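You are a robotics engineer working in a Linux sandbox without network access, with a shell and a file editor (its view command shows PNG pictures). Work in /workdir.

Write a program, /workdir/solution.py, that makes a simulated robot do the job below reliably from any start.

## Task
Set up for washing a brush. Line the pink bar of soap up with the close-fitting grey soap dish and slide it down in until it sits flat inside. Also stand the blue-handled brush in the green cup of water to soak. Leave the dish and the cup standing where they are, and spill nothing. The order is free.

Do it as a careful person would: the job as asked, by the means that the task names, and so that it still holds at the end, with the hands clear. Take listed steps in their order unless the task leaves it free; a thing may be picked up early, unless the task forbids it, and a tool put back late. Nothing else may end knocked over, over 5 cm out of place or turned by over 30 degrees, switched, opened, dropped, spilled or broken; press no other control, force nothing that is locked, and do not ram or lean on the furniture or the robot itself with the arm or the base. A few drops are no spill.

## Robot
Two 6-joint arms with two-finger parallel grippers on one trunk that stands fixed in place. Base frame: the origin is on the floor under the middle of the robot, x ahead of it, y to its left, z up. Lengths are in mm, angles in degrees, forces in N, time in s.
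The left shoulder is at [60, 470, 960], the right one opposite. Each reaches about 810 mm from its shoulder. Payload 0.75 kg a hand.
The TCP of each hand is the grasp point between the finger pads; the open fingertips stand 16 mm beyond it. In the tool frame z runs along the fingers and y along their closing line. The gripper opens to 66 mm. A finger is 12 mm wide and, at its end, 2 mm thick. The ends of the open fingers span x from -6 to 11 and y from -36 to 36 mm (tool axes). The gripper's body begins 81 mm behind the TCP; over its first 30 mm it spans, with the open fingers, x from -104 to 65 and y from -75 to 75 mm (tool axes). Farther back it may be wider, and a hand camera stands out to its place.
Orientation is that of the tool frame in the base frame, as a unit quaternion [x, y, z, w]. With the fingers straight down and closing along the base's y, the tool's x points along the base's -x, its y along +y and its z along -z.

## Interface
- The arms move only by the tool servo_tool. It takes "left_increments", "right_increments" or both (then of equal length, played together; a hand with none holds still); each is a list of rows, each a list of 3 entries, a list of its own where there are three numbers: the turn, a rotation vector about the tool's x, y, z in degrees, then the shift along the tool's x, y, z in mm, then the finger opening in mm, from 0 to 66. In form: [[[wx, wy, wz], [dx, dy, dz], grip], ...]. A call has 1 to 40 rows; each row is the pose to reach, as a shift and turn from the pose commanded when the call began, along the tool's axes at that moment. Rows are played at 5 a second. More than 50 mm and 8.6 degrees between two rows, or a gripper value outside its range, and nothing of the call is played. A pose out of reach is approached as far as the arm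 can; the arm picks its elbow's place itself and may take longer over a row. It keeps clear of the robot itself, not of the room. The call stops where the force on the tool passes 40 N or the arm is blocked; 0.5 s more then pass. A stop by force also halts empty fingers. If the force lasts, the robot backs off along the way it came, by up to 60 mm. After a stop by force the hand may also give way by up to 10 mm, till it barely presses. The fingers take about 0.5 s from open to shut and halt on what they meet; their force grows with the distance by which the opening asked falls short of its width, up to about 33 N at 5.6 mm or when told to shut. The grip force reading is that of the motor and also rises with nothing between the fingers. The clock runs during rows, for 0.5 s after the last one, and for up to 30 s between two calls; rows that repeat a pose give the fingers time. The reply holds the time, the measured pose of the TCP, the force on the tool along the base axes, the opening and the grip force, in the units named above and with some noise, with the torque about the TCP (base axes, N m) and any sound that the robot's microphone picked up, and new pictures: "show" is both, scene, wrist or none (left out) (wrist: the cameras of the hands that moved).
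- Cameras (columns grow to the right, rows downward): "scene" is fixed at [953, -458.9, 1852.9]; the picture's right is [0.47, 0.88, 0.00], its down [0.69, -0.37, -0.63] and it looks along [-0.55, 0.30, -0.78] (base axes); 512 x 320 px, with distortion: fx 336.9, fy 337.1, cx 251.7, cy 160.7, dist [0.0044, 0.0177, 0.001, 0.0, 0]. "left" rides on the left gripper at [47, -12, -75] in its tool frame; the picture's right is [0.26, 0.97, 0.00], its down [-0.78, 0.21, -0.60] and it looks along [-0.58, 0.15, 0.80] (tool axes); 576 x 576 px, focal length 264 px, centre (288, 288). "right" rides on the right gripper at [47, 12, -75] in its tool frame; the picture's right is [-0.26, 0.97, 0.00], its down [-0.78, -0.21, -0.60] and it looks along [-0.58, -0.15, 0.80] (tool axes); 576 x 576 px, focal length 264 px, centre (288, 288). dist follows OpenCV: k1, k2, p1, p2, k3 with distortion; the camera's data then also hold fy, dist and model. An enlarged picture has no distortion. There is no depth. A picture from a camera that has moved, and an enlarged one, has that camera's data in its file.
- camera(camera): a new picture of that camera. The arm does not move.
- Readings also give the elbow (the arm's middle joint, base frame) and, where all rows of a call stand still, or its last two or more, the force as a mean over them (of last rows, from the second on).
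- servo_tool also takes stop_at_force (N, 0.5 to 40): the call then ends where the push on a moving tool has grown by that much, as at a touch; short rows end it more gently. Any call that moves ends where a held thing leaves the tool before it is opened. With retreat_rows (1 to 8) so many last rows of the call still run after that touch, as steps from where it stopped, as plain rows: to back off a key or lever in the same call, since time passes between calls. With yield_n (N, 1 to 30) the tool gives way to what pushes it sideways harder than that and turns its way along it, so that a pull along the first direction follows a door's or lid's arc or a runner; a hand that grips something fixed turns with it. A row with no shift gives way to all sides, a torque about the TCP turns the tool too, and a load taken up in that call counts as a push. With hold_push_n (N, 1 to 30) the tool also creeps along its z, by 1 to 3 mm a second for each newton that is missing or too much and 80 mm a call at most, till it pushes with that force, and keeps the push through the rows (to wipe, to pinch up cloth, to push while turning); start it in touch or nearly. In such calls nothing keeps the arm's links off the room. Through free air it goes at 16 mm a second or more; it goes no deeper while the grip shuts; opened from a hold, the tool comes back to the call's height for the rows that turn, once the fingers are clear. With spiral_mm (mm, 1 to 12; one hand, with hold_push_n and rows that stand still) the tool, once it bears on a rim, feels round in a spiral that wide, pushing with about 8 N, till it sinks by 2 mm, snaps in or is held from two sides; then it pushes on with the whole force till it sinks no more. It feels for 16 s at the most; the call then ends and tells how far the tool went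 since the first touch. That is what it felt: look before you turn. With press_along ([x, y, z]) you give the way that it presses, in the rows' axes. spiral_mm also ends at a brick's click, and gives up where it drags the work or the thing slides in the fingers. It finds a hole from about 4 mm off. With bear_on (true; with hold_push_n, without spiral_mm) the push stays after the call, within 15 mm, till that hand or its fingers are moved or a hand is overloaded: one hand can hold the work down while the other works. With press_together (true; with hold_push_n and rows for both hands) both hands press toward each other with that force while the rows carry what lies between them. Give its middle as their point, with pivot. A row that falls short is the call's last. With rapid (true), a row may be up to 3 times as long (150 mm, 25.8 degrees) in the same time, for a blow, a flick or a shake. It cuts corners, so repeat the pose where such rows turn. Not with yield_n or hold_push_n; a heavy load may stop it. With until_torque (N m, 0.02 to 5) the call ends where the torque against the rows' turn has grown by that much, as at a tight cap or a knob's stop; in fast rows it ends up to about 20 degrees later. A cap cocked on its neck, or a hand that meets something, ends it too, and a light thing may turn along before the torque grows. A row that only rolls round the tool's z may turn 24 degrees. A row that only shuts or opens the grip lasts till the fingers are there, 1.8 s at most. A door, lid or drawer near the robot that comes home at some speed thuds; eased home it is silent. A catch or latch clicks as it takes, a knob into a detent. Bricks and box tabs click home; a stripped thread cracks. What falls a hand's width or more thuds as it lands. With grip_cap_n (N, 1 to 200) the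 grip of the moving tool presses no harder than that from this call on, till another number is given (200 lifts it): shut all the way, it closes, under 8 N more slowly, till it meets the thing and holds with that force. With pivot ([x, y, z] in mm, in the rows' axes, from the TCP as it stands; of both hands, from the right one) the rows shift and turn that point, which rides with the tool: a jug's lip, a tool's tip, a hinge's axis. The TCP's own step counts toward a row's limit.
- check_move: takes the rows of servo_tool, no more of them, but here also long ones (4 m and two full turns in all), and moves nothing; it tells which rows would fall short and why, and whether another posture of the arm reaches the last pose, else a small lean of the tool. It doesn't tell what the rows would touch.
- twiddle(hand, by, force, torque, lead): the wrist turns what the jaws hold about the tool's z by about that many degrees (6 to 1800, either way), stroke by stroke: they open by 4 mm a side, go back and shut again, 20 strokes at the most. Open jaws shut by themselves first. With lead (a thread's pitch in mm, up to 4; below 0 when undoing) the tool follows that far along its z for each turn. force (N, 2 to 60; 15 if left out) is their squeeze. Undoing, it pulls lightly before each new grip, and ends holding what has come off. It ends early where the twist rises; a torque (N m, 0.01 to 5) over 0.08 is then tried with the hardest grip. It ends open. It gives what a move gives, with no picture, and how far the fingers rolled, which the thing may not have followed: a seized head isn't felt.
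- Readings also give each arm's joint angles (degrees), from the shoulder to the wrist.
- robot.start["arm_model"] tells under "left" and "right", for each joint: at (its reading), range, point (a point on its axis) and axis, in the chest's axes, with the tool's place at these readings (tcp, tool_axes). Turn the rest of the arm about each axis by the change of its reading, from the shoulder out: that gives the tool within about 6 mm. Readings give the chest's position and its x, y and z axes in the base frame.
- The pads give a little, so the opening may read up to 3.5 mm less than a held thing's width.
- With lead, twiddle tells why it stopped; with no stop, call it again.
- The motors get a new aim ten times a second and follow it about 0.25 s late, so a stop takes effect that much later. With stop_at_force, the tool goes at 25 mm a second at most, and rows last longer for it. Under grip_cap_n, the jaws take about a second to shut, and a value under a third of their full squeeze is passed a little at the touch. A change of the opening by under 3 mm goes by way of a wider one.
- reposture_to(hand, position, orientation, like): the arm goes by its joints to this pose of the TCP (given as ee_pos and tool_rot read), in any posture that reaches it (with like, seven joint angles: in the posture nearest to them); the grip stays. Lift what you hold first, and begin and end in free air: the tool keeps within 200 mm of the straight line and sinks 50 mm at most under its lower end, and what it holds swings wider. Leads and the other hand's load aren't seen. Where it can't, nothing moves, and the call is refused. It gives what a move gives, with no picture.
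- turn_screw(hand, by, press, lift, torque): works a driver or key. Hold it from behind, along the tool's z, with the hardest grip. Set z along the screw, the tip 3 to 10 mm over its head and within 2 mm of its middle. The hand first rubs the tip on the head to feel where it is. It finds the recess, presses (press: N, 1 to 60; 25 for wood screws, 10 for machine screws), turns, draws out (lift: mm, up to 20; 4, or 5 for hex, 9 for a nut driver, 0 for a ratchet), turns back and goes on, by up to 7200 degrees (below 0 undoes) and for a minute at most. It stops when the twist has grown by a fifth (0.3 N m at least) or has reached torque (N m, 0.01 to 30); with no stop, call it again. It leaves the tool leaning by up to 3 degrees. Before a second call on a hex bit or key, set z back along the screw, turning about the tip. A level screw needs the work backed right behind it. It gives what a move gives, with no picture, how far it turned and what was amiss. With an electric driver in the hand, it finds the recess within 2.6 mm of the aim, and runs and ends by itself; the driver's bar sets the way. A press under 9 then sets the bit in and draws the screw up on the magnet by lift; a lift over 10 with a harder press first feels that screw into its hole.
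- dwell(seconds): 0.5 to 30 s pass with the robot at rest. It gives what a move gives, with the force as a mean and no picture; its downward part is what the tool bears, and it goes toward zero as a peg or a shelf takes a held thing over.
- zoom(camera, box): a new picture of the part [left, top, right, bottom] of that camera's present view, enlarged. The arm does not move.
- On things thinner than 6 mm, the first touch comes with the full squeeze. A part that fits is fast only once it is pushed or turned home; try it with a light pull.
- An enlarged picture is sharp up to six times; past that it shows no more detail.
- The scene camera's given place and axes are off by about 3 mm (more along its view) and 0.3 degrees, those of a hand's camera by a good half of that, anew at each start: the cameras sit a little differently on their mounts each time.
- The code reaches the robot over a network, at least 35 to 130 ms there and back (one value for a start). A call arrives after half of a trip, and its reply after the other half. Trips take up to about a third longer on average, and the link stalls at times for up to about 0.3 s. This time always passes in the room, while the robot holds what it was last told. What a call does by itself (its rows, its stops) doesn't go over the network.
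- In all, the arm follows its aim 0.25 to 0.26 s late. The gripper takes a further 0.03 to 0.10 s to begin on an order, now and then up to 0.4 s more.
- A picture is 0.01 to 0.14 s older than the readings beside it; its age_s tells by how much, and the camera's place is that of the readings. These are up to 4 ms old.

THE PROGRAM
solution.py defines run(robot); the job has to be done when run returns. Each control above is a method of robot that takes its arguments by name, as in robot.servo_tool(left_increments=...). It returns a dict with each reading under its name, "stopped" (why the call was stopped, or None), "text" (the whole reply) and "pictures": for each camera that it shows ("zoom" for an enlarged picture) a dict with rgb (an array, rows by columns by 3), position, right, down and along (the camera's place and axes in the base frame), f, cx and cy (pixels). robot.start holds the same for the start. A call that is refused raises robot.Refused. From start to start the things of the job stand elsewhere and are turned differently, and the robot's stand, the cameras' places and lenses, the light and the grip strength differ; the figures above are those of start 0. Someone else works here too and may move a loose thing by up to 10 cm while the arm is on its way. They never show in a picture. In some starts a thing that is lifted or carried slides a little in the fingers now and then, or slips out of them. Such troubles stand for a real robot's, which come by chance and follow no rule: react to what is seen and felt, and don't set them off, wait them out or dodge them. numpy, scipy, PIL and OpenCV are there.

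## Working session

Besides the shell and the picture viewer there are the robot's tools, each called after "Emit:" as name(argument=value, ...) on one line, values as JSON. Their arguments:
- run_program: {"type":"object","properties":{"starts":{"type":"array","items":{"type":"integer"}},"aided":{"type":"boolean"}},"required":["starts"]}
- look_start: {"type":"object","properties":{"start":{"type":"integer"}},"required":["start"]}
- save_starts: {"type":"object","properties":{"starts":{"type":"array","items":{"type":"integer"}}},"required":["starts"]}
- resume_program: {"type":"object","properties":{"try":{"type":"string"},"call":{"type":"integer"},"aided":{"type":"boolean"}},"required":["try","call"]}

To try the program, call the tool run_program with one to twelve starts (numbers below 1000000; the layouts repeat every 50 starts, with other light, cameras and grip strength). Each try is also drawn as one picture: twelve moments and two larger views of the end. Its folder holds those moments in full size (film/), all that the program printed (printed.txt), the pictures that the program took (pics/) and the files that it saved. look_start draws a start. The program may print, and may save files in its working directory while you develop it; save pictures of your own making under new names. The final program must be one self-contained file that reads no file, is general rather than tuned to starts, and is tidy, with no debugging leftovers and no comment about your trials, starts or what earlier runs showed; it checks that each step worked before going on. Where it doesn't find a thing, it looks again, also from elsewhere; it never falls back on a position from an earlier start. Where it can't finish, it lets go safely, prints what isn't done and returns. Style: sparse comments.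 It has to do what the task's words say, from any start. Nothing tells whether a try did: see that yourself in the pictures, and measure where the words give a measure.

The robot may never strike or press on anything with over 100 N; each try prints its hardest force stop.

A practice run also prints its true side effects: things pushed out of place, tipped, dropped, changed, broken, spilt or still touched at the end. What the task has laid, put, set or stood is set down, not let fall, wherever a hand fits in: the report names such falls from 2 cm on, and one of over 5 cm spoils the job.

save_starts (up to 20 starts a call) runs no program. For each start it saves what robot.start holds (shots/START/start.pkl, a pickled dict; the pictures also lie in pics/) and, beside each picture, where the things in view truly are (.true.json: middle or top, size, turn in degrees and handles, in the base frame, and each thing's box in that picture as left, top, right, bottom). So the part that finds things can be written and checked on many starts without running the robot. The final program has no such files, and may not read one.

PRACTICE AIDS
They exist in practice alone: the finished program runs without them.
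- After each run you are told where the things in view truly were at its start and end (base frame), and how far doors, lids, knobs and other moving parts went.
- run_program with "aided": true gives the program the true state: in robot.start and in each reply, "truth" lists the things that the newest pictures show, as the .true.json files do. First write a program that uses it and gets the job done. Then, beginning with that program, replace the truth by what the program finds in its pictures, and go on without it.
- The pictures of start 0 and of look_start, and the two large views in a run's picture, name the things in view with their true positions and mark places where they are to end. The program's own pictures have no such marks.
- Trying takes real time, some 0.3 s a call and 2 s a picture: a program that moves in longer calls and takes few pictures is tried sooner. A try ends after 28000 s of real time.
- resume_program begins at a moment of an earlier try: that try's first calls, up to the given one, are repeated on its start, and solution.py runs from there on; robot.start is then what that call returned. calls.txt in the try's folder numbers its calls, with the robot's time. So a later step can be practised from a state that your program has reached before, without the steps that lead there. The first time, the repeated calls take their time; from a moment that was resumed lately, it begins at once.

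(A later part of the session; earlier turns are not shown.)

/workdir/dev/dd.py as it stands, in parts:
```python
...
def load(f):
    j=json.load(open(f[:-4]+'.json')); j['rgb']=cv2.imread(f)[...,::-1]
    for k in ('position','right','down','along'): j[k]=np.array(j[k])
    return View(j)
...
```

Emit:
run_program(starts=[2074,2086,2087,2088,2089,2090,2091,2092,2093,2094,2095,2096])

```text
start 2074: the program ran to its end; ended at 124 s after 106 calls; force stops 0; side effects: none; picture: runs/066_start2074/film.png
truly, at the start (base frame, mm): brush soap middle [451.0, -408.0, 875.0], turned 172.0 degrees; soap dish top [526.0, -49.0, 870.0], turned 52.0 degrees; blue flat brush middle [402.0, 159.0, 866.0], turned -84.0 degrees; mixing cup middle [559.0, 288.0, 910.0], turned -124.0 degrees; blue flat brush bristles middle [413.0, 55.0, 864.0], turned to 0.4 degrees (shut 0.0, open 55.0); soap dish middle [526.0, -49.0, 872.0], turned 52.0 degrees
truly, at the end (base frame, mm): brush soap middle [527.0, -51.0, 884.0], turned -129.0 degrees; soap dish top [526.0, -49.0, 870.0], turned 52.0 degrees; blue flat brush middle [570.0, 257.0, 972.0], turned 110.0 degrees; mixing cup middle [559.0, 288.0, 910.0], turned -123.0 degrees
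truly, parts that move: blue flat brush bristles turns from 0 (shut) to 55 (open) degrees: 0.4 at the start, 0 to 0.4 on the way, 0.4 at the end; wide flat brush bristles turns from 0 (shut) to 55 (open) degrees: 0.6 at the start, 0.6 to 0.6 on the way, 0.6 at the end
Working on the soap.
Working on the brush.
Done: the soap lies in the dish and the brush stands in the cup.

start 2086: the program ran to its end; ended at 201 s after 159 calls; force stops 0; side effects: none; picture: runs/066_start2086/film.png
truly, at the start (base frame, mm): brush soap middle [523.0, -197.0, 875.0], turned 153.0 degrees; soap dish top [526.0, 9.0, 870.0], turned -79.0 degrees; blue flat brush middle [404.0, 170.0, 866.0], turned -169.0 degrees; mixing cup middle [511.0, 294.0, 910.0], turned 56.0 degrees; blue flat brush bristles middle [301.0, 150.0, 864.0], turned to 0.4 degrees (shut 0.0, open 55.0); soap dish middle [526.0, 9.0, 872.0], turned -79.0 degrees
truly, at the end (base frame, mm): brush soap middle [526.0, 10.0, 884.0], turned 101.0 degrees; soap dish top [526.0, 9.0, 870.0], turned -79.0 degrees; blue flat brush middle [507.0, 261.0, 972.0], turned 84.0 degrees; mixing cup middle [511.0, 294.0, 910.0], turned 56.0 degrees; wide flat brush middle [620.0, -498.0, 866.0], turned 83.0 degrees
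truly, parts that move: blue flat brush bristles turns from 0 (shut) to 55 (open) degrees: 0.4 at the start, 0 to 0.4 on the way, 0.4 at the end; wide flat brush bristles turns from 0 (shut) to 55 (open) degrees: 0.6 at the start, 0.6 to 0.6 on the way, 0.6 at the end; mist bottle button slides from 0 (shut) to 6 (open) mm: -0 at the start, -0 to -0 on the way, -0 at the end
Working on the soap.
Setback: the soap is not where it was.
Working on the soap.
Working on the soap.
Working on the brush.
Done: the soap lies in the dish and the brush stands in the cup.

start 2087: the program ran to its end; ended at 149 s after 123 calls; force stops 0; side effects: none; picture: runs/066_start2087/film.png
truly, at the start (base frame, mm): brush soap middle [537.0, -379.0, 875.0], turned 16.0 degrees; soap dish top [525.0, -45.0, 870.0], turned -19.0 degrees; blue flat brush middle [461.0, 113.0, 866.0], turned 44.0 degrees; mixing cup middle [521.0, 362.0, 910.0], turned 57.0 degrees; soap dish middle [525.0, -45.0, 872.0], turned -19.0 degrees; blue flat brush bristles middle [537.0, 186.0, 864.0], turned to 0.4 degrees (shut 0.0, open 55.0)
truly, at the end (base frame, mm): brush soap middle [524.0, -48.0, 884.0], turned 160.0 degrees; soap dish top [524.0, -46.0, 870.0], turned -19.0 degrees; blue flat brush middle [518.0, 329.0, 972.0], turned 85.0 degrees; mixing cup middle [521.0, 362.0, 910.0], turned 57.0 degrees
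truly, parts that move: blue flat brush bristles turns from 0 (shut) to 55 (open) degrees: 0.4 at the start, 0 to 0.4 on the way, 0.3 at the end; wide flat brush bristles turns from 0 (shut) to 55 (open) degrees: 0.6 at the start, 0.6 to 0.6 on the way, 0.6 at the end; mist bottle button slides from 0 (shut) to 6 (open) mm: -0 at the start, -0 to -0 on the way, -0 at the end
Working on the soap.
Setback: the soap is not where it was.
Working on the soap.
Working on the brush.
Done: the soap lies in the dish and the brush stands in the cup.

start 2088: the program ran to its end; ended at 121 s after 103 calls; force stops 0; side effects: none; picture: runs/066_start2088/film.png
truly, at the start (base frame, mm): brush soap middle [509.0, -386.0, 875.0], turned 5.0 degrees; soap dish top [408.0, -14.0, 870.0], turned -99.0 degrees; blue flat brush middle [380.0, 194.0, 866.0], turned -90.0 degrees; mixing cup middle [499.0, 220.0, 910.0], turned 40.0 degrees; blue flat brush bristles middle [380.0, 89.0, 864.0], turned to 0.4 degrees (shut 0.0, open 55.0); soap dish middle [408.0, -14.0, 872.0], turned -99.0 degrees
truly, at the end (base frame, mm): brush soap middle [409.0, -14.0, 884.0], turned -97.0 degrees; soap dish top [408.0, -14.0, 870.0], turned -99.0 degrees; blue flat brush middle [532.0, 215.0, 972.0], turned 172.0 degrees; mixing cup middle [499.0, 220.0, 910.0], turned 40.0 degrees; wide flat brush middle [620.0, -498.0, 866.0], turned 83.0 degrees
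truly, parts that move: blue flat brush bristles turns from 0 (shut) to 55 (open) degrees: 0.4 at the start, 0 to 0.4 on the way, 0.4 at the end; wide flat brush bristles turns from 0 (shut) to 55 (open) degrees: 0.6 at the start, 0.6 to 0.6 on the way, 0.6 at the end; mist bottle button slides from 0 (shut) to 6 (open) mm: -0 at the start, -0 to -0 on the way, -0 at the end
Working on the soap.
Working on the brush.
Done: the soap lies in the dish and the brush stands in the cup.

start 2089: the program ran to its end; ended at 133 s after 122 calls; force stops 0; side effects: none; picture: runs/066_start2089/film.png
truly, at the start (base frame, mm): brush soap middle [580.0, -384.0, 875.0], turned -76.0 degrees; soap dish top [529.0, -56.0, 870.0], turned 95.0 degrees; blue flat brush middle [474.0, 75.0, 866.0], turned 167.0 degrees; mixing cup middle [549.0, 249.0, 910.0], turned -176.0 degrees; blue flat brush bristles middle [371.0, 97.0, 864.0], turned to 0.4 degrees (shut 0.0, open 55.0); soap dish middle [529.0, -56.0, 872.0], turned 95.0 degrees
truly, at the end (base frame, mm): brush soap middle [529.0, -57.0, 884.0], turned -87.0 degrees; soap dish top [529.0, -56.0, 870.0], turned 95.0 degrees; blue flat brush middle [582.0, 252.0, 972.0], turned -174.0 degrees; mixing cup middle [549.0, 249.0, 910.0], turned -176.0 degrees
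truly, parts that move: blue flat brush bristles turns from 0 (shut) to 55 (open) degrees: 0.4 at the start, 0 to 0.4 on the way, 0.4 at the end; wide flat brush bristles turns from 0 (shut) to 55 (open) degrees: 0.6 at the start, 0.6 to 0.6 on the way, 0.6 at the end; mist bottle button slides from 0 (shut) to 6 (open) mm: -0 at the start, -0 to -0 on the way, -0 at the end
Working on the soap.
Setback: the soap is not where it was.
Working on the soap.
Working on the brush.
Done: the soap lies in the dish and the brush stands in the cup.

start 2090: the program ran to its end; ended at 156 s after 126 calls; force stops 0; side effects: none; picture: runs/066_start2090/film.png
truly, at the start (base frame, mm): brush soap middle [485.0, -215.0, 875.0], turned 156.0 degrees; soap dish top [473.0, -10.0, 870.0], turned 109.0 degrees; blue flat brush middle [536.0, 304.0, 866.0], turned -94.0 degrees; mixing cup middle [618.0, 112.0, 910.0], turned -58.0 degrees; soap dish middle [473.0, -10.0, 872.0], turned 109.0 degrees; blue flat brush bristles middle [530.0, 200.0, 864.0], turned to 0.4 degrees (shut 0.0, open 55.0)
truly, at the end (base frame, mm): brush soap middle [476.0, -11.0, 884.0], turned -74.0 degrees; soap dish top [474.0, -10.0, 870.0], turned 109.0 degrees; blue flat brush middle [650.0, 104.0, 973.0], turned 166.0 degrees; mixing cup middle [618.0, 112.0, 910.0], turned -58.0 degrees
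truly, parts that move: blue flat brush bristles turns from 0 (shut) to 55 (open) degrees: 0.4 at the start, 0 to 0.5 on the way, 0.5 at the end; wide flat brush bristles turns from 0 (shut) to 55 (open) degrees: 0.6 at the start, 0.6 to 0.6 on the way, 0.6 at the end
Working on the soap.
Setback: the soap is not where it was.
Working on the soap.
Working on the brush.
Done: the soap lies in the dish and the brush stands in the cup.

start 2091: the program ran to its end; ended at 107 s after 99 calls; force stops 0; side effects: none; picture: runs/066_start2091/film.png
truly, at the start (base frame, mm): brush soap middle [550.0, -207.0, 875.0], turned -80.0 degrees; soap dish top [469.0, -46.0, 870.0], turned 108.0 degrees; blue flat brush middle [353.0, 148.0, 866.0], turned -86.0 degrees; mixing cup middle [449.0, 352.0, 910.0], turned -27.0 degrees; blue flat brush bristles middle [361.0, 44.0, 864.0], turned to 0.4 degrees (shut 0.0, open 55.0); soap dish middle [469.0, -46.0, 872.0], turned 108.0 degrees; primary red paint tube middle [628.0, -699.0, 871.0], turned -90.0 degrees
truly, at the end (base frame, mm): brush soap middle [469.0, -48.0, 884.0], turned -74.0 degrees; soap dish top [469.0, -46.0, 870.0], turned 108.0 degrees; blue flat brush middle [447.0, 319.0, 973.0], turned 84.0 degrees; mixing cup middle [449.0, 352.0, 910.0], turned -27.0 degrees; wide flat brush middle [620.0, -498.0, 866.0], turned 83.0 degrees
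truly, parts that move: blue flat brush bristles turns from 0 (shut) to 55 (open) degrees: 0.4 at the start, 0 to 0.4 on the way, 0.3 at the end; wide flat brush bristles turns from 0 (shut) to 55 (open) degrees: 0.6 at the start, 0.6 to 0.6 on the way, 0.6 at the end; mist bottle button slides from 0 (shut) to 6 (open) mm: -0 at the start, -0 to -0 on the way, -0 at the end
Working on the soap.
Working on the brush.
Done: the soap lies in the dish and the brush stands in the cup.

start 2092: the program ran to its end; ended at 206 s after 162 calls; force stops 0; side effects: none; picture: runs/066_start2092/film.png
truly, at the start (base frame, mm): brush soap middle [499.0, -255.0, 875.0], turned 122.0 degrees; soap dish top [568.0, -65.0, 870.0], turned -56.0 degrees; blue flat brush middle [392.0, 109.0, 866.0], turned -100.0 degrees; mixing cup middle [581.0, 229.0, 910.0], turned -153.0 degrees; blue flat brush bristles middle [373.0, 6.0, 864.0], turned to 0.4 degrees (shut 0.0, open 55.0); soap dish middle [568.0, -65.0, 872.0], turned -56.0 degrees
truly, at the end (base frame, mm): brush soap middle [567.0, -65.0, 884.0], turned 125.0 degrees; soap dish top [568.0, -65.0, 870.0], turned -56.0 degrees; blue flat brush middle [594.0, 199.0, 972.0], turned 115.0 degrees; mixing cup middle [581.0, 229.0, 910.0], turned -153.0 degrees
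truly, parts that move: blue flat brush bristles turns from 0 (shut) to 55 (open) degrees: 0.4 at the start, 0 to 0.4 on the way, 0.3 at the end; wide flat brush bristles turns from 0 (shut) to 55 (open) degrees: 0.6 at the start, 0.6 to 0.6 on the way, 0.6 at the end
Working on the soap.
Working on the soap.
Working on the brush.
Setback: the brush is not where it was.
Working on the brush.
Done: the soap lies in the dish and the brush stands in the cup.

start 2093: the program ran to its end; ended at 138 s after 108 calls; force stops 0; side effects: none; picture: runs/066_start2093/film.png
truly, at the start (base frame, mm): brush soap middle [507.0, -79.0, 875.0], turned 173.0 degrees; soap dish top [382.0, -97.0, 870.0], turned -1.0 degrees; blue flat brush middle [447.0, 122.0, 866.0], turned 171.0 degrees; mixing cup middle [446.0, 306.0, 910.0], turned 95.0 degrees; blue flat brush bristles middle [343.0, 138.0, 864.0], turned to 0.4 degrees (shut 0.0, open 55.0); soap dish middle [382.0, -97.0, 872.0], turned -1.0 degrees
truly, at the end (base frame, mm): brush soap middle [383.0, -96.0, 884.0], turned 176.0 degrees; soap dish top [382.0, -96.0, 870.0], turned -2.0 degrees; blue flat brush middle [440.0, 274.0, 972.0], turned 80.0 degrees; mixing cup middle [446.0, 306.0, 910.0], turned 95.0 degrees; wide flat brush middle [620.0, -448.0, 866.0], turned 83.0 degrees
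truly, parts that move: blue flat brush bristles turns from 0 (shut) to 55 (open) degrees: 0.4 at the start, -17.3 to 0.4 on the way, 0.4 at the end; wide flat brush bristles turns from 0 (shut) to 55 (open) degrees: 0.6 at the start, 0.6 to 0.6 on the way, 0.6 at the end
Working on the soap.
Working on the brush.
Done: the soap lies in the dish and the brush stands in the cup.

start 2094: the program ran to its end; ended at 120 s after 100 calls; force stops 0; side effects: none; picture: runs/066_start2094/film.png
truly, at the start (base frame, mm): brush soap middle [326.0, -262.0, 875.0], turned -160.0 degrees; soap dish top [429.0, -71.0, 870.0], turned 94.0 degrees; blue flat brush middle [309.0, 273.0, 866.0], turned -122.0 degrees; mixing cup middle [432.0, 254.0, 910.0], turned 73.0 degrees; blue flat brush bristles middle [253.0, 184.0, 864.0], turned to 0.4 degrees (shut 0.0, open 55.0); soap dish middle [429.0, -71.0, 872.0], turned 94.0 degrees
truly, at the end (base frame, mm): brush soap middle [429.0, -69.0, 884.0], turned 93.0 degrees; soap dish top [429.0, -71.0, 870.0], turned 94.0 degrees; blue flat brush middle [425.0, 221.0, 973.0], turned 82.0 degrees; mixing cup middle [432.0, 254.0, 910.0], turned 73.0 degrees; wide flat brush middle [520.0, -448.0, 866.0], turned 83.0 degrees; wide flat brush bristles middle [533.0, -334.0, 866.0], turned to 0.6 degrees (shut 0.0, open 55.0); primary red paint tube middle [528.0, -649.0, 871.0], turned -90.0 degrees; cobalt blue paint tube middle [610.0, -459.0, 871.0], turned -72.0 degrees; cobalt blue tube cap middle [625.0, -521.0, 880.0], turned -72.0 degrees; primary yellow paint tube middle [598.0, -620.0, 871.0], turned -78.0 degrees
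truly, parts that move: blue flat brush bristles turns from 0 (shut) to 55 (open) degrees: 0.4 at the start, 0 to 0.4 on the way, 0.4 at the end; wide flat brush bristles turns from 0 (shut) to 55 (open) degrees: 0.6 at the start, 0.6 to 0.6 on the way, 0.6 at the end
Working on the soap.
Working on the brush.
Done: the soap lies in the dish and the brush stands in the cup.

start 2095: the program ran to its end; ended at 246 s after 225 calls; force stops 0; side effects: none; picture: runs/066_start2095/film.png
truly, at the start (base frame, mm): brush soap middle [491.0, -320.0, 875.0], turned 71.0 degrees; soap dish top [479.0, -181.0, 870.0], turned -43.0 degrees; blue flat brush middle [374.0, 126.0, 866.0], turned -90.0 degrees; mixing cup middle [579.0, 329.0, 910.0], turned -87.0 degrees; blue flat brush bristles middle [374.0, 21.0, 864.0], turned to 0.4 degrees (shut 0.0, open 55.0); soap dish middle [479.0, -181.0, 872.0], turned -43.0 degrees
truly, at the end (base frame, mm): brush soap middle [479.0, -180.0, 884.0], turned 135.0 degrees; soap dish top [479.0, -181.0, 870.0], turned -43.0 degrees; blue flat brush middle [595.0, 300.0, 972.0], turned 118.0 degrees; mixing cup middle [579.0, 329.0, 910.0], turned -87.0 degrees
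truly, parts that move: blue flat brush bristles turns from 0 (shut) to 55 (open) degrees: 0.4 at the start, 0 to 0.5 on the way, 0.5 at the end; wide flat brush bristles turns from 0 (shut) to 55 (open) degrees: 0.6 at the start, 0.6 to 0.6 on the way, 0.6 at the end
Working on the soap.
Setback: the soap is not where it was.
Working on the soap.
Setback: it slipped out.
Working on the soap.
Setback: it slipped out.
Working on the soap.
Working on the brush.
Setback: it slipped out.
Working on the brush.
Setback: it slipped out.
Working on the brush.
Done: the soap lies in the dish and the brush stands in the cup.

start 2096: the program ran to its end; ended at 168 s after 137 calls; force stops 0; side effects: none; picture: runs/066_start2096/film.png
truly, at the start (base frame, mm): brush soap middle [572.0, -168.0, 875.0], turned -127.0 degrees; soap dish top [435.0, 48.0, 870.0], turned -153.0 degrees; blue flat brush middle [535.0, 318.0, 866.0], turned -142.0 degrees; mixing cup middle [521.0, 193.0, 910.0], turned -100.0 degrees; blue flat brush bristles middle [452.0, 253.0, 864.0], turned to 0.4 degrees (shut 0.0, open 55.0); soap dish middle [435.0, 48.0, 872.0], turned -153.0 degrees
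truly, at the end (base frame, mm): brush soap middle [435.0, 47.0, 884.0], turned -154.0 degrees; soap dish top [435.0, 48.0, 870.0], turned -153.0 degrees; blue flat brush middle [525.0, 160.0, 973.0], turned 95.0 degrees; mixing cup middle [521.0, 193.0, 910.0], turned -100.0 degrees
truly, parts that move: blue flat brush bristles turns from 0 (shut) to 55 (open) degrees: 0.4 at the start, 0 to 0.5 on the way, 0.2 at the end; wide flat brush bristles turns from 0 (shut) to 55 (open) degrees: 0.6 at the start, 0.6 to 0.6 on the way, 0.6 at the end; mist bottle button slides from 0 (shut) to 6 (open) mm: -0 at the start, -0 to -0 on the way, -0 at the end
Working on the soap.
Working on the brush.
Setback: it slipped out.
Working on the brush.
Done: the soap lies in the dish and the brush stands in the cup.
```

```bash
cd /workdir && cat dev/ends.py | head -30; python dev/ends.py 066; cp v.png m0.png; python dev/ends.py 064; cp v.png m1.png; python dev/ends.py 065; cp v.png m2.png
```

```text
import sys,glob,cv2,numpy as np
tiles=[]
for d in sorted(glob.glob('runs/'+sys.argv[1]+'_*')):
    z=sorted(glob.glob(d+'/pics/*_zoom.png'))[-2:]; row=[]
    for f in z:
        im=cv2.imread(f); h,w=im.shape[:2]; s=int(h*0.3) if f==z[0] else int(h*0.5)
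        row.append(cv2.resize(im[h//2-s:h//2+s,w//2-s:w//2+s],(220,220),interpolation=cv2.INTER_AREA))
    t=np.hstack(row); cv2.putText(t,d.split('start')[1],(4,18),0,0.6,(0,0,255),2); tiles.append(t)
while len(tiles)%3: tiles.append(0*tiles[0])
cv2.imwrite('v.png',np.vstack([np.hstack(tiles[i:i+3]) for i in range(0,len(tiles),3)]))
```

View /workdir/m0.png

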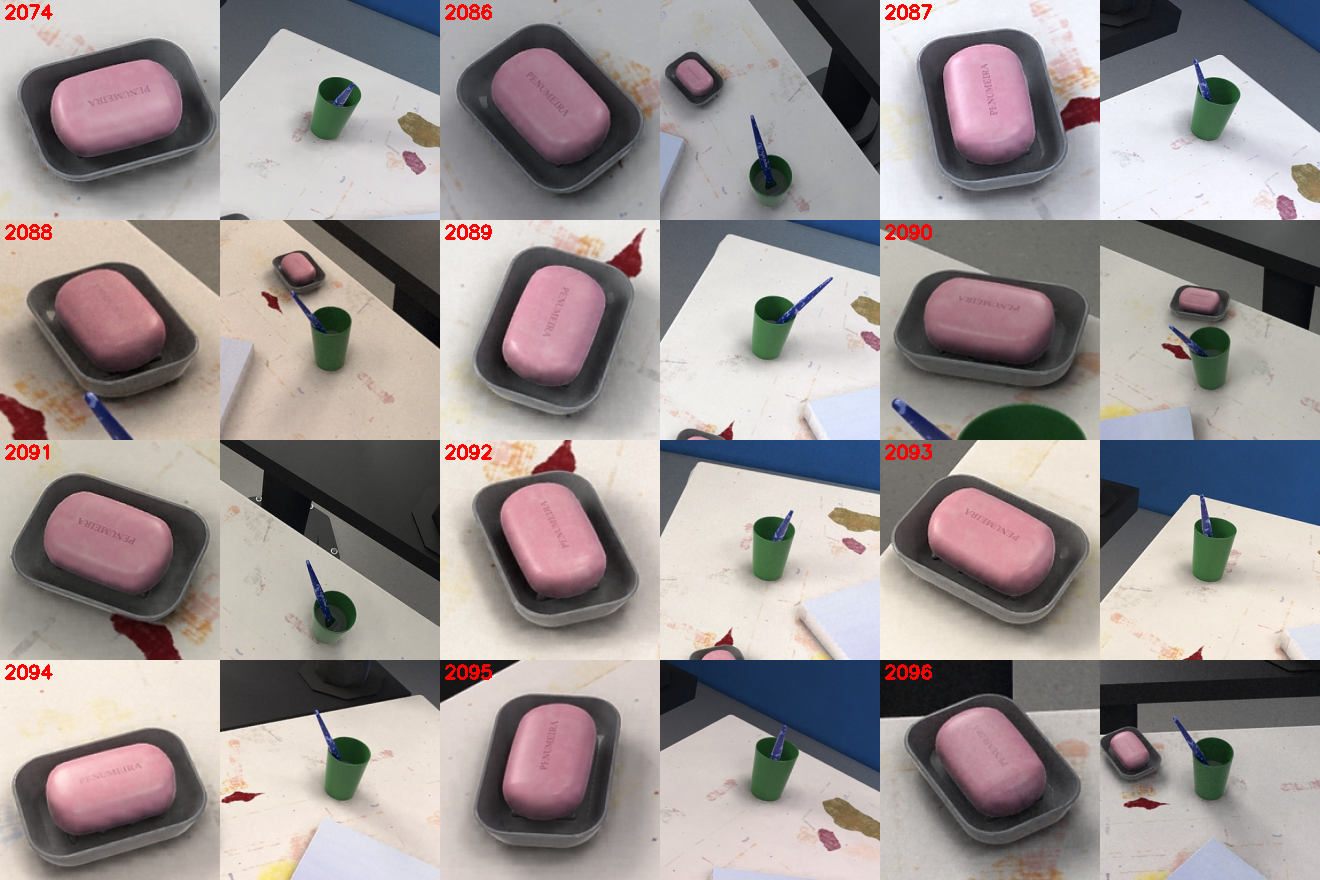

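View /workdir/m1.png

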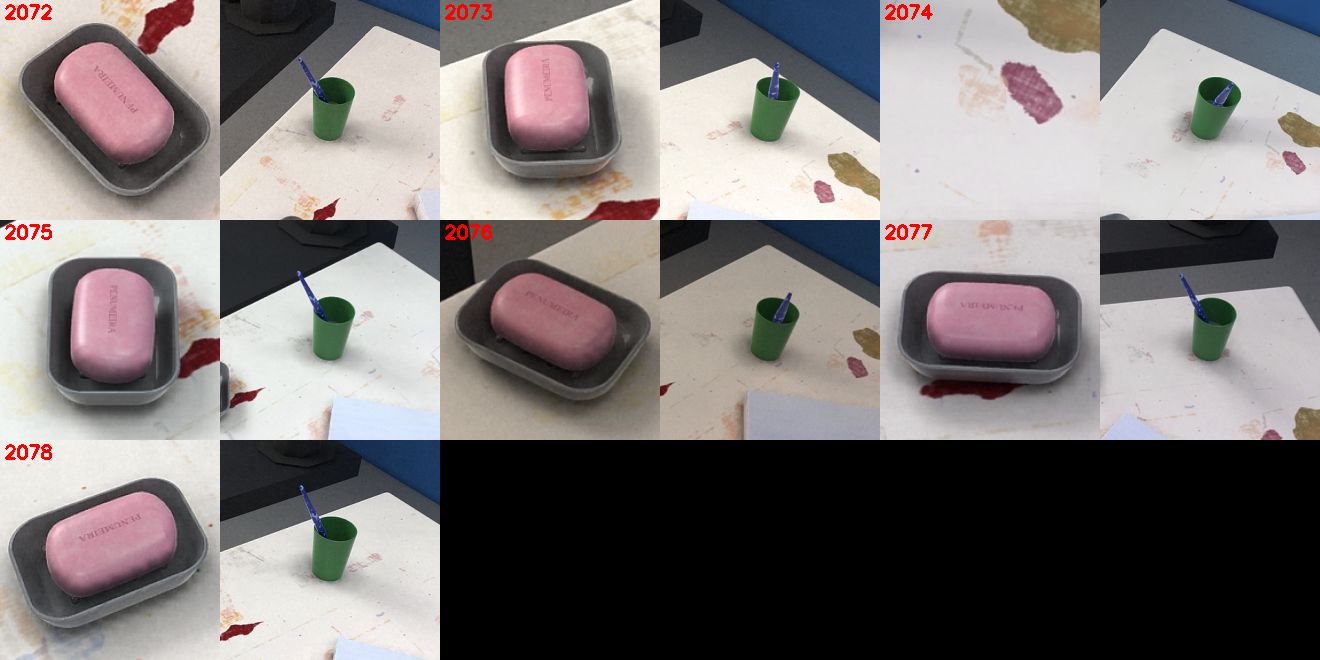

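```bash
cd /workdir && cat runs/065_start2084/printed.txt; grep -n -i -E "stop|force" runs/065_start2084/calls.txt; cat runs/065_start2084/calls.txt | awk '{printf "%s:%s:%s  ", $1,$2,$4}'; echo; ls runs/065_start2084/film; cat dev/show.sh; cat src/e_arm.py | sed -n 95,210p
```

```text
Working on the soap.
Setback: the soap is not where it was.
Working on the soap.
Working on the brush.
Setback: the arm stopped (stopped in row 1 (left hand): the force on the tool passed its limit at 40 N (the readings are from after the stop); the commanded pose is now the measured one).
Working on the brush.
Done: the soap lies in the dish and the brush stands in the cup.
1:2.0:reposture_to  2:4.1:reposture_to  3:4.2:zoom  4:4.3:zoom  5:4.5:zoom  6:4.7:zoom  7:4.8:zoom  8:4.9:zoom  9:5.5:camera  10:6.2:camera  11:6.8:zoom  12:7.2:zoom  13:7.5:zoom  14:8.0:zoom  15:8.3:zoom  16:8.5:zoom  17:12.5:servo_tool  18:12.6:camera  19:13.1:zoom  20:15.6:servo_tool  21:17.1:servo_tool  22:17.2:camera  23:17.7:zoom  24:21.9:servo_tool  25:22.8:reposture_to  26:22.9:zoom  27:23.1:zoom  28:23.3:zoom  29:23.4:zoom  30:23.7:zoom  31:23.9:zoom  32:24.1:zoom  33:28.1:servo_tool  34:28.2:camera  35:28.8:zoom  36:30.4:servo_tool  37:30.5:camera  38:31.2:zoom  39:33.6:servo_tool  40:33.7:camera  41:34.3:zoom  42:36.8:servo_tool  43:36.9:camera  44:37.5:zoom  45:39.3:servo_tool  46:41.9:servo_tool  47:42.0:camera  48:42.5:zoom  49:42.7:zoom  50:46.2:servo_tool  51:46.3:camera  52:46.9:zoom  53:49.0:servo_tool  54:50.5:servo_tool  55:50.6:camera  56:51.2:zoom  57:53.3:servo_tool  58:53.5:camera  59:54.0:zoom  60:56.2:servo_tool  61:57.6:servo_tool  62:60.4:servo_tool  63:63.2:servo_tool  64:63.4:camera  65:64.0:zoom  66:68.9:servo_tool  67:69.8:reposture_to  68:72.0:servo_tool  69:72.2:zoom  70:72.4:zoom  71:72.5:zoom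  72:72.7:zoom  73:72.8:zoom  74:74.9:servo_tool  75:79.0:servo_tool  76:79.1:camera  77:79.7:zoom  78:82.4:servo_tool  79:82.5:camera  80:84.6:servo_tool  81:84.7:camera  82:87.5:servo_tool  83:89.0:servo_tool  84:89.1:camera  85:89.6:zoom  86:90.5:servo_tool  87:92.4:servo_tool  88:94.8:servo_tool  89:99.3:servo_tool  90:100.2:reposture_to  91:102.4:servo_tool  92:102.5:zoom  93:102.7:zoom  94:102.8:zoom  95:103.0:zoom  96:103.2:zoom  97:105.2:servo_tool  98:109.5:servo_tool  99:109.6:camera  100:110.3:zoom  101:112.0:servo_tool  102:112.1:camera  103:112.9:zoom  104:115.4:servo_tool  105:116.8:servo_tool  106:116.9:camera  107:117.5:zoom  108:120.1:servo_tool  109:121.5:servo_tool  110:121.6:camera  111:123.8:servo_tool  112:126.3:servo_tool  113:126.4:camera  114:127.0:zoom  115:127.2:zoom  116:132.4:servo_tool  117:137.3:servo_tool  118:140.0:servo_tool  119:140.1:camera  120:140.8:zoom  121:143.9:servo_tool  122:145.6:servo_tool  123:145.7:camera  124:146.6:zoom  125:149.5:servo_tool  126:149.6:camera  127:150.5:zoom  128:153.1:servo_tool  129:153.2:camera  130:154.0:zoom  131:156.6:servo_tool  132:158.4:servo_tool  133:161.3:servo_tool  134:161.4:camera  135:162.3:zoom  136:168.2:servo_tool  137:169.1:reposture_to  138:171.4:servo_tool  139:171.5:zoom  140:171.6:zoom  141:171.8:zoom  142:171.9:zoom  
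00_0s.png
01_12s.png
02_28s.png
03_39s.png
04_51s.png
05_69s.png
06_82s.png
07_100s.png
08_115s.png
09_132s.png
10_158s.png
11_172s.png
#!/bin/sh
# show.sh RUN from to [grep -v pattern]
awk -v a=$2 -v b=$3 '{ if (match($0,/#[0-9]+/)) n=substr($0,RSTART+1,RLENGTH-1)+0; if (n>=a && n<=b) print }' runs/$1/dev.txt | grep -v "${4:-follow}" | sed 's/ lag .* q / q /; s/located //; s/  */ /g; s/ pitch -*0.0 roll -*0.0//' | cut -c1-150
        cos = (far * far + length * length - self.reach ** 2) / (2 * far * length)
        lean = np.maximum(angle(out, z) - np.degrees(np.arccos(np.clip(cos, -1, 1))), 0)
        axis = np.cross(z, out)
        axis *= (lean / (norm(axis, axis=-1) + 1e-9))[..., None]
        lift = np.minimum(lean, 16)[..., None] * 0.4 * UP
        wrist = nudge(pads, np.concatenate([axis, lift], -1)) @ shift(0, 0, -length)
        q = self.bend_to(wrist[..., :3, 3], FOREARM)
        M = turn("y", -q[..., 1] - q[..., 2]) @ turn("z", -q[..., 0]) @ wrist
        rest = np.stack([np.arctan2(M[..., 1, 2], M[..., 0, 2]), np.arccos(np.clip(M[..., 2, 2], -1, 1)),
                         np.arctan2(M[..., 2, 1], -M[..., 2, 0])], -1)
        return np.concatenate([q, np.degrees(rest)], -1), np.where(cos < 1, lean, 90)

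    def joints_for(self, T):
        q, lean = self.solve(T)
        if lean > 35 or self.slack(q).min() < 0:
            raise Setback("a pose is out of reach")
        return q

    def miss(self, T):
        """How far the fingers are from where they would be at the pose T."""
        return (self.frames(self.joints_for(T))[2] - self.pose)[:3] @ PADS

    def path(self, goal, rise=0.0, drop=0.0):
        """Joint angles along a way that rises, runs straight while the wrist turns, and drops to the goal."""
        a, b = self.frames(np.array([self.q, goal]))[2][:, :3, 3]
        t = np.linspace(0, 1, 61)[:, None]
        points = np.vstack([a + rise * UP * t[:-1:3], (a + rise * UP) * (1 - t) + (b + drop * UP) * t,
                            b + drop * UP * (1 - t[3::3])])
        wrist = self.q[3:] + np.r_[np.zeros(20), t[:, 0], np.ones(20)][:, None] * (goal - self.q)[3:]
        link = FOREARM + (turn("z", wrist[:, 0]) @ turn("y", wrist[:, 1]))[:, :3, 2] * HAND
        return np.hstack([self.bend_to(points, link), wrist])

    def lag(self, q):
        """Where friction and weight leave the joints, against their aim, after turning down and up."""
        _, wrist, tool = (norm(T[:2, 3] - self.shoulder[:2]) for T in self.frames(q))
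        return self.drift + [[0.15, 0.4 + 0.003 * wrist + 0.0017 * tool, 0.95, 0.27, 0.27, 0.27],
                             [-0.15, 0.2, -0.15, -0.27, -0.27, -0.27]]

    def send(self, aims):
        base = inv(self.frames(self.aim)[2])
        steps = [change_between(np.eye(4), base @ T) for T in self.frames(aims)[2]]
        rows = [[step[:3].tolist(), step[3:].tolist(), float(self.grip)] for step in steps]
        self.command(self.robot.servo_tool, aims[-1], **{self.name + "_increments": rows}, show="none")

    def command(self, control, aim, **arguments):
        try:
            reply = control(**arguments)
        except self.robot.Refused as refusal:
            raise Setback(f"a move was refused ({refusal})")
        self.read(reply)
        self.aim = aim
        if reply["stopped"]:
            self.drift[:] = 0
            self.aim = self.readings - self.lag(self.q).mean(0)
            if self.q[2] < 56:  # the straighter the elbow, the more the joints' friction reads as a force
                self.reach = max(self.reach - 7, 560)
        if self.load and self.gap < 1.5:
            self.load = None
            raise Setback("it slipped out")
        if reply["stopped"]:
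            raise Setback(f"the arm stopped ({reply['stopped']})")

    def follow(self, path, step=25.0):
        """Run along joint angles, leading each joint by its lag."""
        aims, at, way = [self.aim], self.q, np.zeros(6, int)
        for q in path:
            moving = np.abs(q - at) > 0.06
            way = np.where(moving, q > at, way)
            at = np.where(moving, q, at)
            aims.append(np.where(moving, q - self.offsets - self.lag(q)[way, range(6)], aims[-1]))
        aims, moved = np.array(aims), at != self.q
        poses = self.frames(aims)[2]
        strides = np.array([change_between(A, B) for A, B in zip(poses, poses[1:])])
        run = np.r_[0, np.cumsum(np.maximum(norm(strides[:, :3], axis=1) / 6.5, norm(strides[:, 3:], axis=1) / step))]
        marks = np.linspace(0, run[-1], int(run[-1]) + 2)
        last = marks[-1] - marks[-2]
        marks = np.r_[marks[1:-1], run[-1] - last * np.array([0.4, 0.1, 0, 0])]
        rows = np.column_stack([np.interp(marks, run, column) for column in aims.T])
        for part in np.array_split(rows, len(rows) // 25 + 1):
            self.send(part)
        surprise = self.readings - self.aim - self.lag(self.q)[way, range(6)]
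        self.drift[way, range(6)] += 0.7 * np.clip(surprise, -0.8, 0.8) * moved

    def settle(self, goal, within, tries):
        for _ in range(tries):
            miss = change_between(self.pose, self.frames(goal)[2])
            if max(norm(miss[:3]), norm(miss[3:])) < within:
                break
            self.follow(self.path(goal))

    def move(self, T, step=12.0, tries=2):
        """Go straight to the pose T nearby."""
        goal = self.joints_for(T)
        if np.abs(goal - self.q).max() > 60:
            raise Setback("the wrist would have to flip")
        self.follow(self.path(goal), step)
        self.settle(goal, 1.6, tries)

    def set_grip(self, grip):
        self.grip = grip
        self.send(np.tile(self.aim, (5, 1)))

    def reposture(self, aim):
        """Go by the joints, after which the aim is known exactly."""
        T = self.frames(aim)[2]
        self.drift[:] = 0
        self.command(self.robot.reposture_to, aim, hand=self.name, position=(T[:3, 3] - self.displacement).tolist(),
                     orientation=Rotation.from_matrix(T[:3, :3]).as_quat().tolist(),
                     like=np.insert(aim * self.signs, 2, 0).tolist())

    def links(self, q):
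        """Points on the axis of the wrist and the forearm."""
        elbow, wrist, tool = self.frames(q)
        forearm = np.linspace(wrist[..., :3, 3], elbow[..., :3, 3], 6, axis=-2)
        return np.concatenate([carry(tool, np.array([[0, 0, -160.0]])), forearm], -2)
```

View /workdir/runs/065_start2084/film.png

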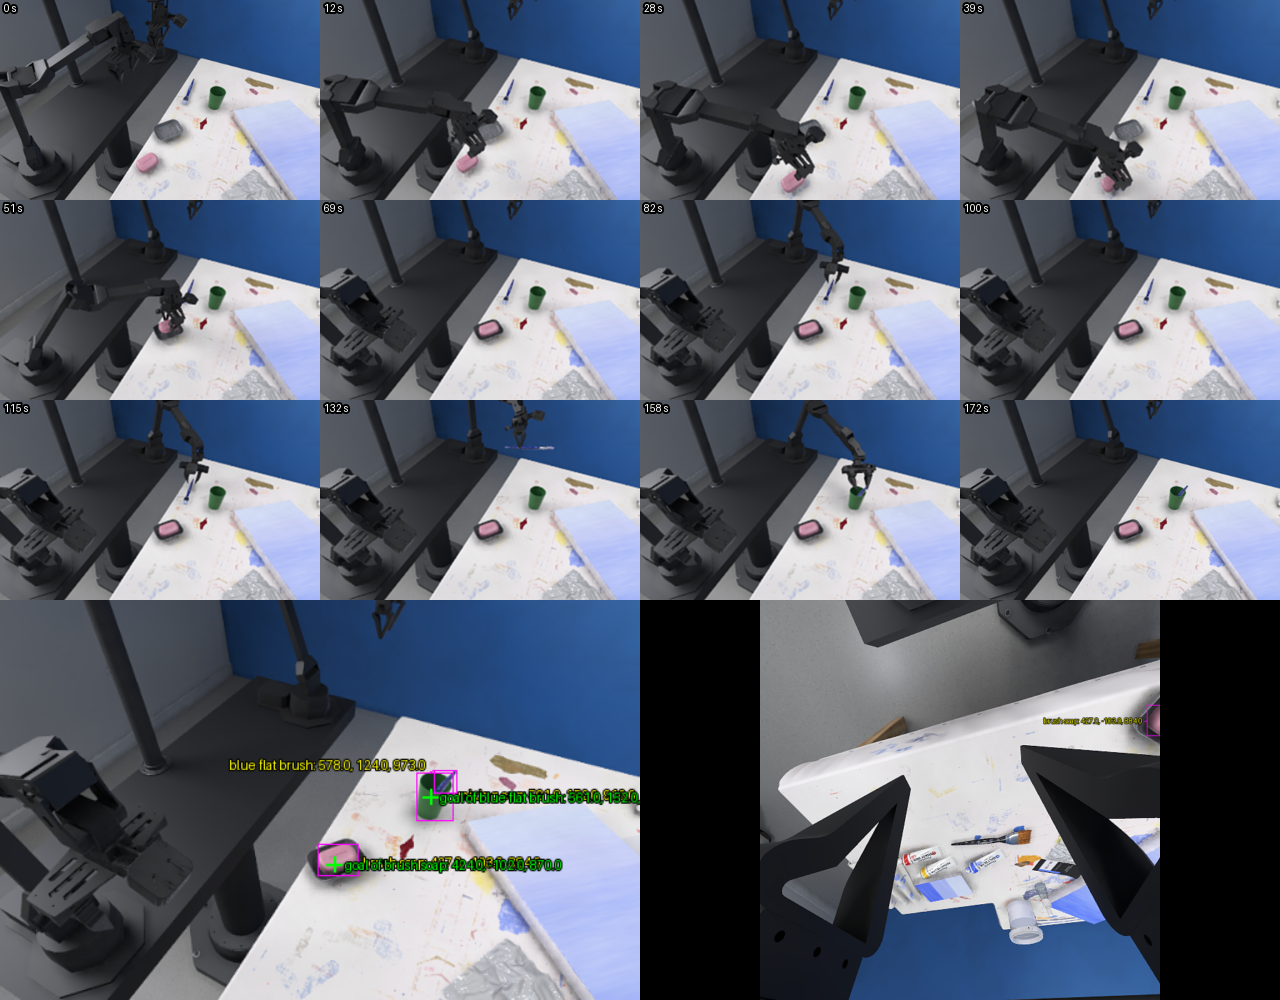

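```bash
cd /workdir && ls runs/065_start2084/pics | grep png | sed -n 40,60p | tr '\n' ' '; python - <<'E'
import cv2,glob,numpy as np,json
fs=[f for f in sorted(glob.glob('/workdir/runs/065_start2084/pics/*_left.png'))][1:9]
t=[]
for f in fs:
    j=json.load(open(f[:-4]+'.json')); print(f[-12:],np.round(j['position'],1),np.round(j['along'],2))
    im=cv2.resize(cv2.imread(f),(384,384)); cv2.putText(im,f[-12:-9],(5,20),0,0.7,(0,0,255),2); t.append(im)
cv2.imwrite('/workdir/v.png',np.vstack([np.hstack(t[:4]),np.hstack(t[4:])]))
E
```

```text
059_right.png 060_zoom.png 063_right.png 064_zoom.png 067_right.png 068_zoom.png 075_right.png 076_zoom.png 081_zoom.png 082_zoom.png 083_zoom.png 084_zoom.png 085_zoom.png 089_left.png 090_zoom.png 093_left.png 095_left.png 099_left.png 100_zoom.png 109_zoom.png 110_zoom.png 009_left.png [ 256.8  456.6 1232.6] [ 0.55  0.15 -0.82]
089_left.png [ 390.3  297.8 1031.1] [ 0.23 -0.69 -0.69]
093_left.png [389.3 289.8 966. ] [ 0.22 -0.69 -0.69]
095_left.png [390.4 286.7 966.4] [ 0.21 -0.69 -0.69]
099_left.png [390.1 287.3 943. ] [ 0.21 -0.69 -0.69]
117_left.png [ 386.4  287.  1028.2] [ 0.24 -0.69 -0.68]
120_left.png [ 387.1  287.9 1028. ] [ 0.24 -0.68 -0.69]
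125_left.png [386.7 287.9 966.2] [ 0.24 -0.68 -0.69]
```

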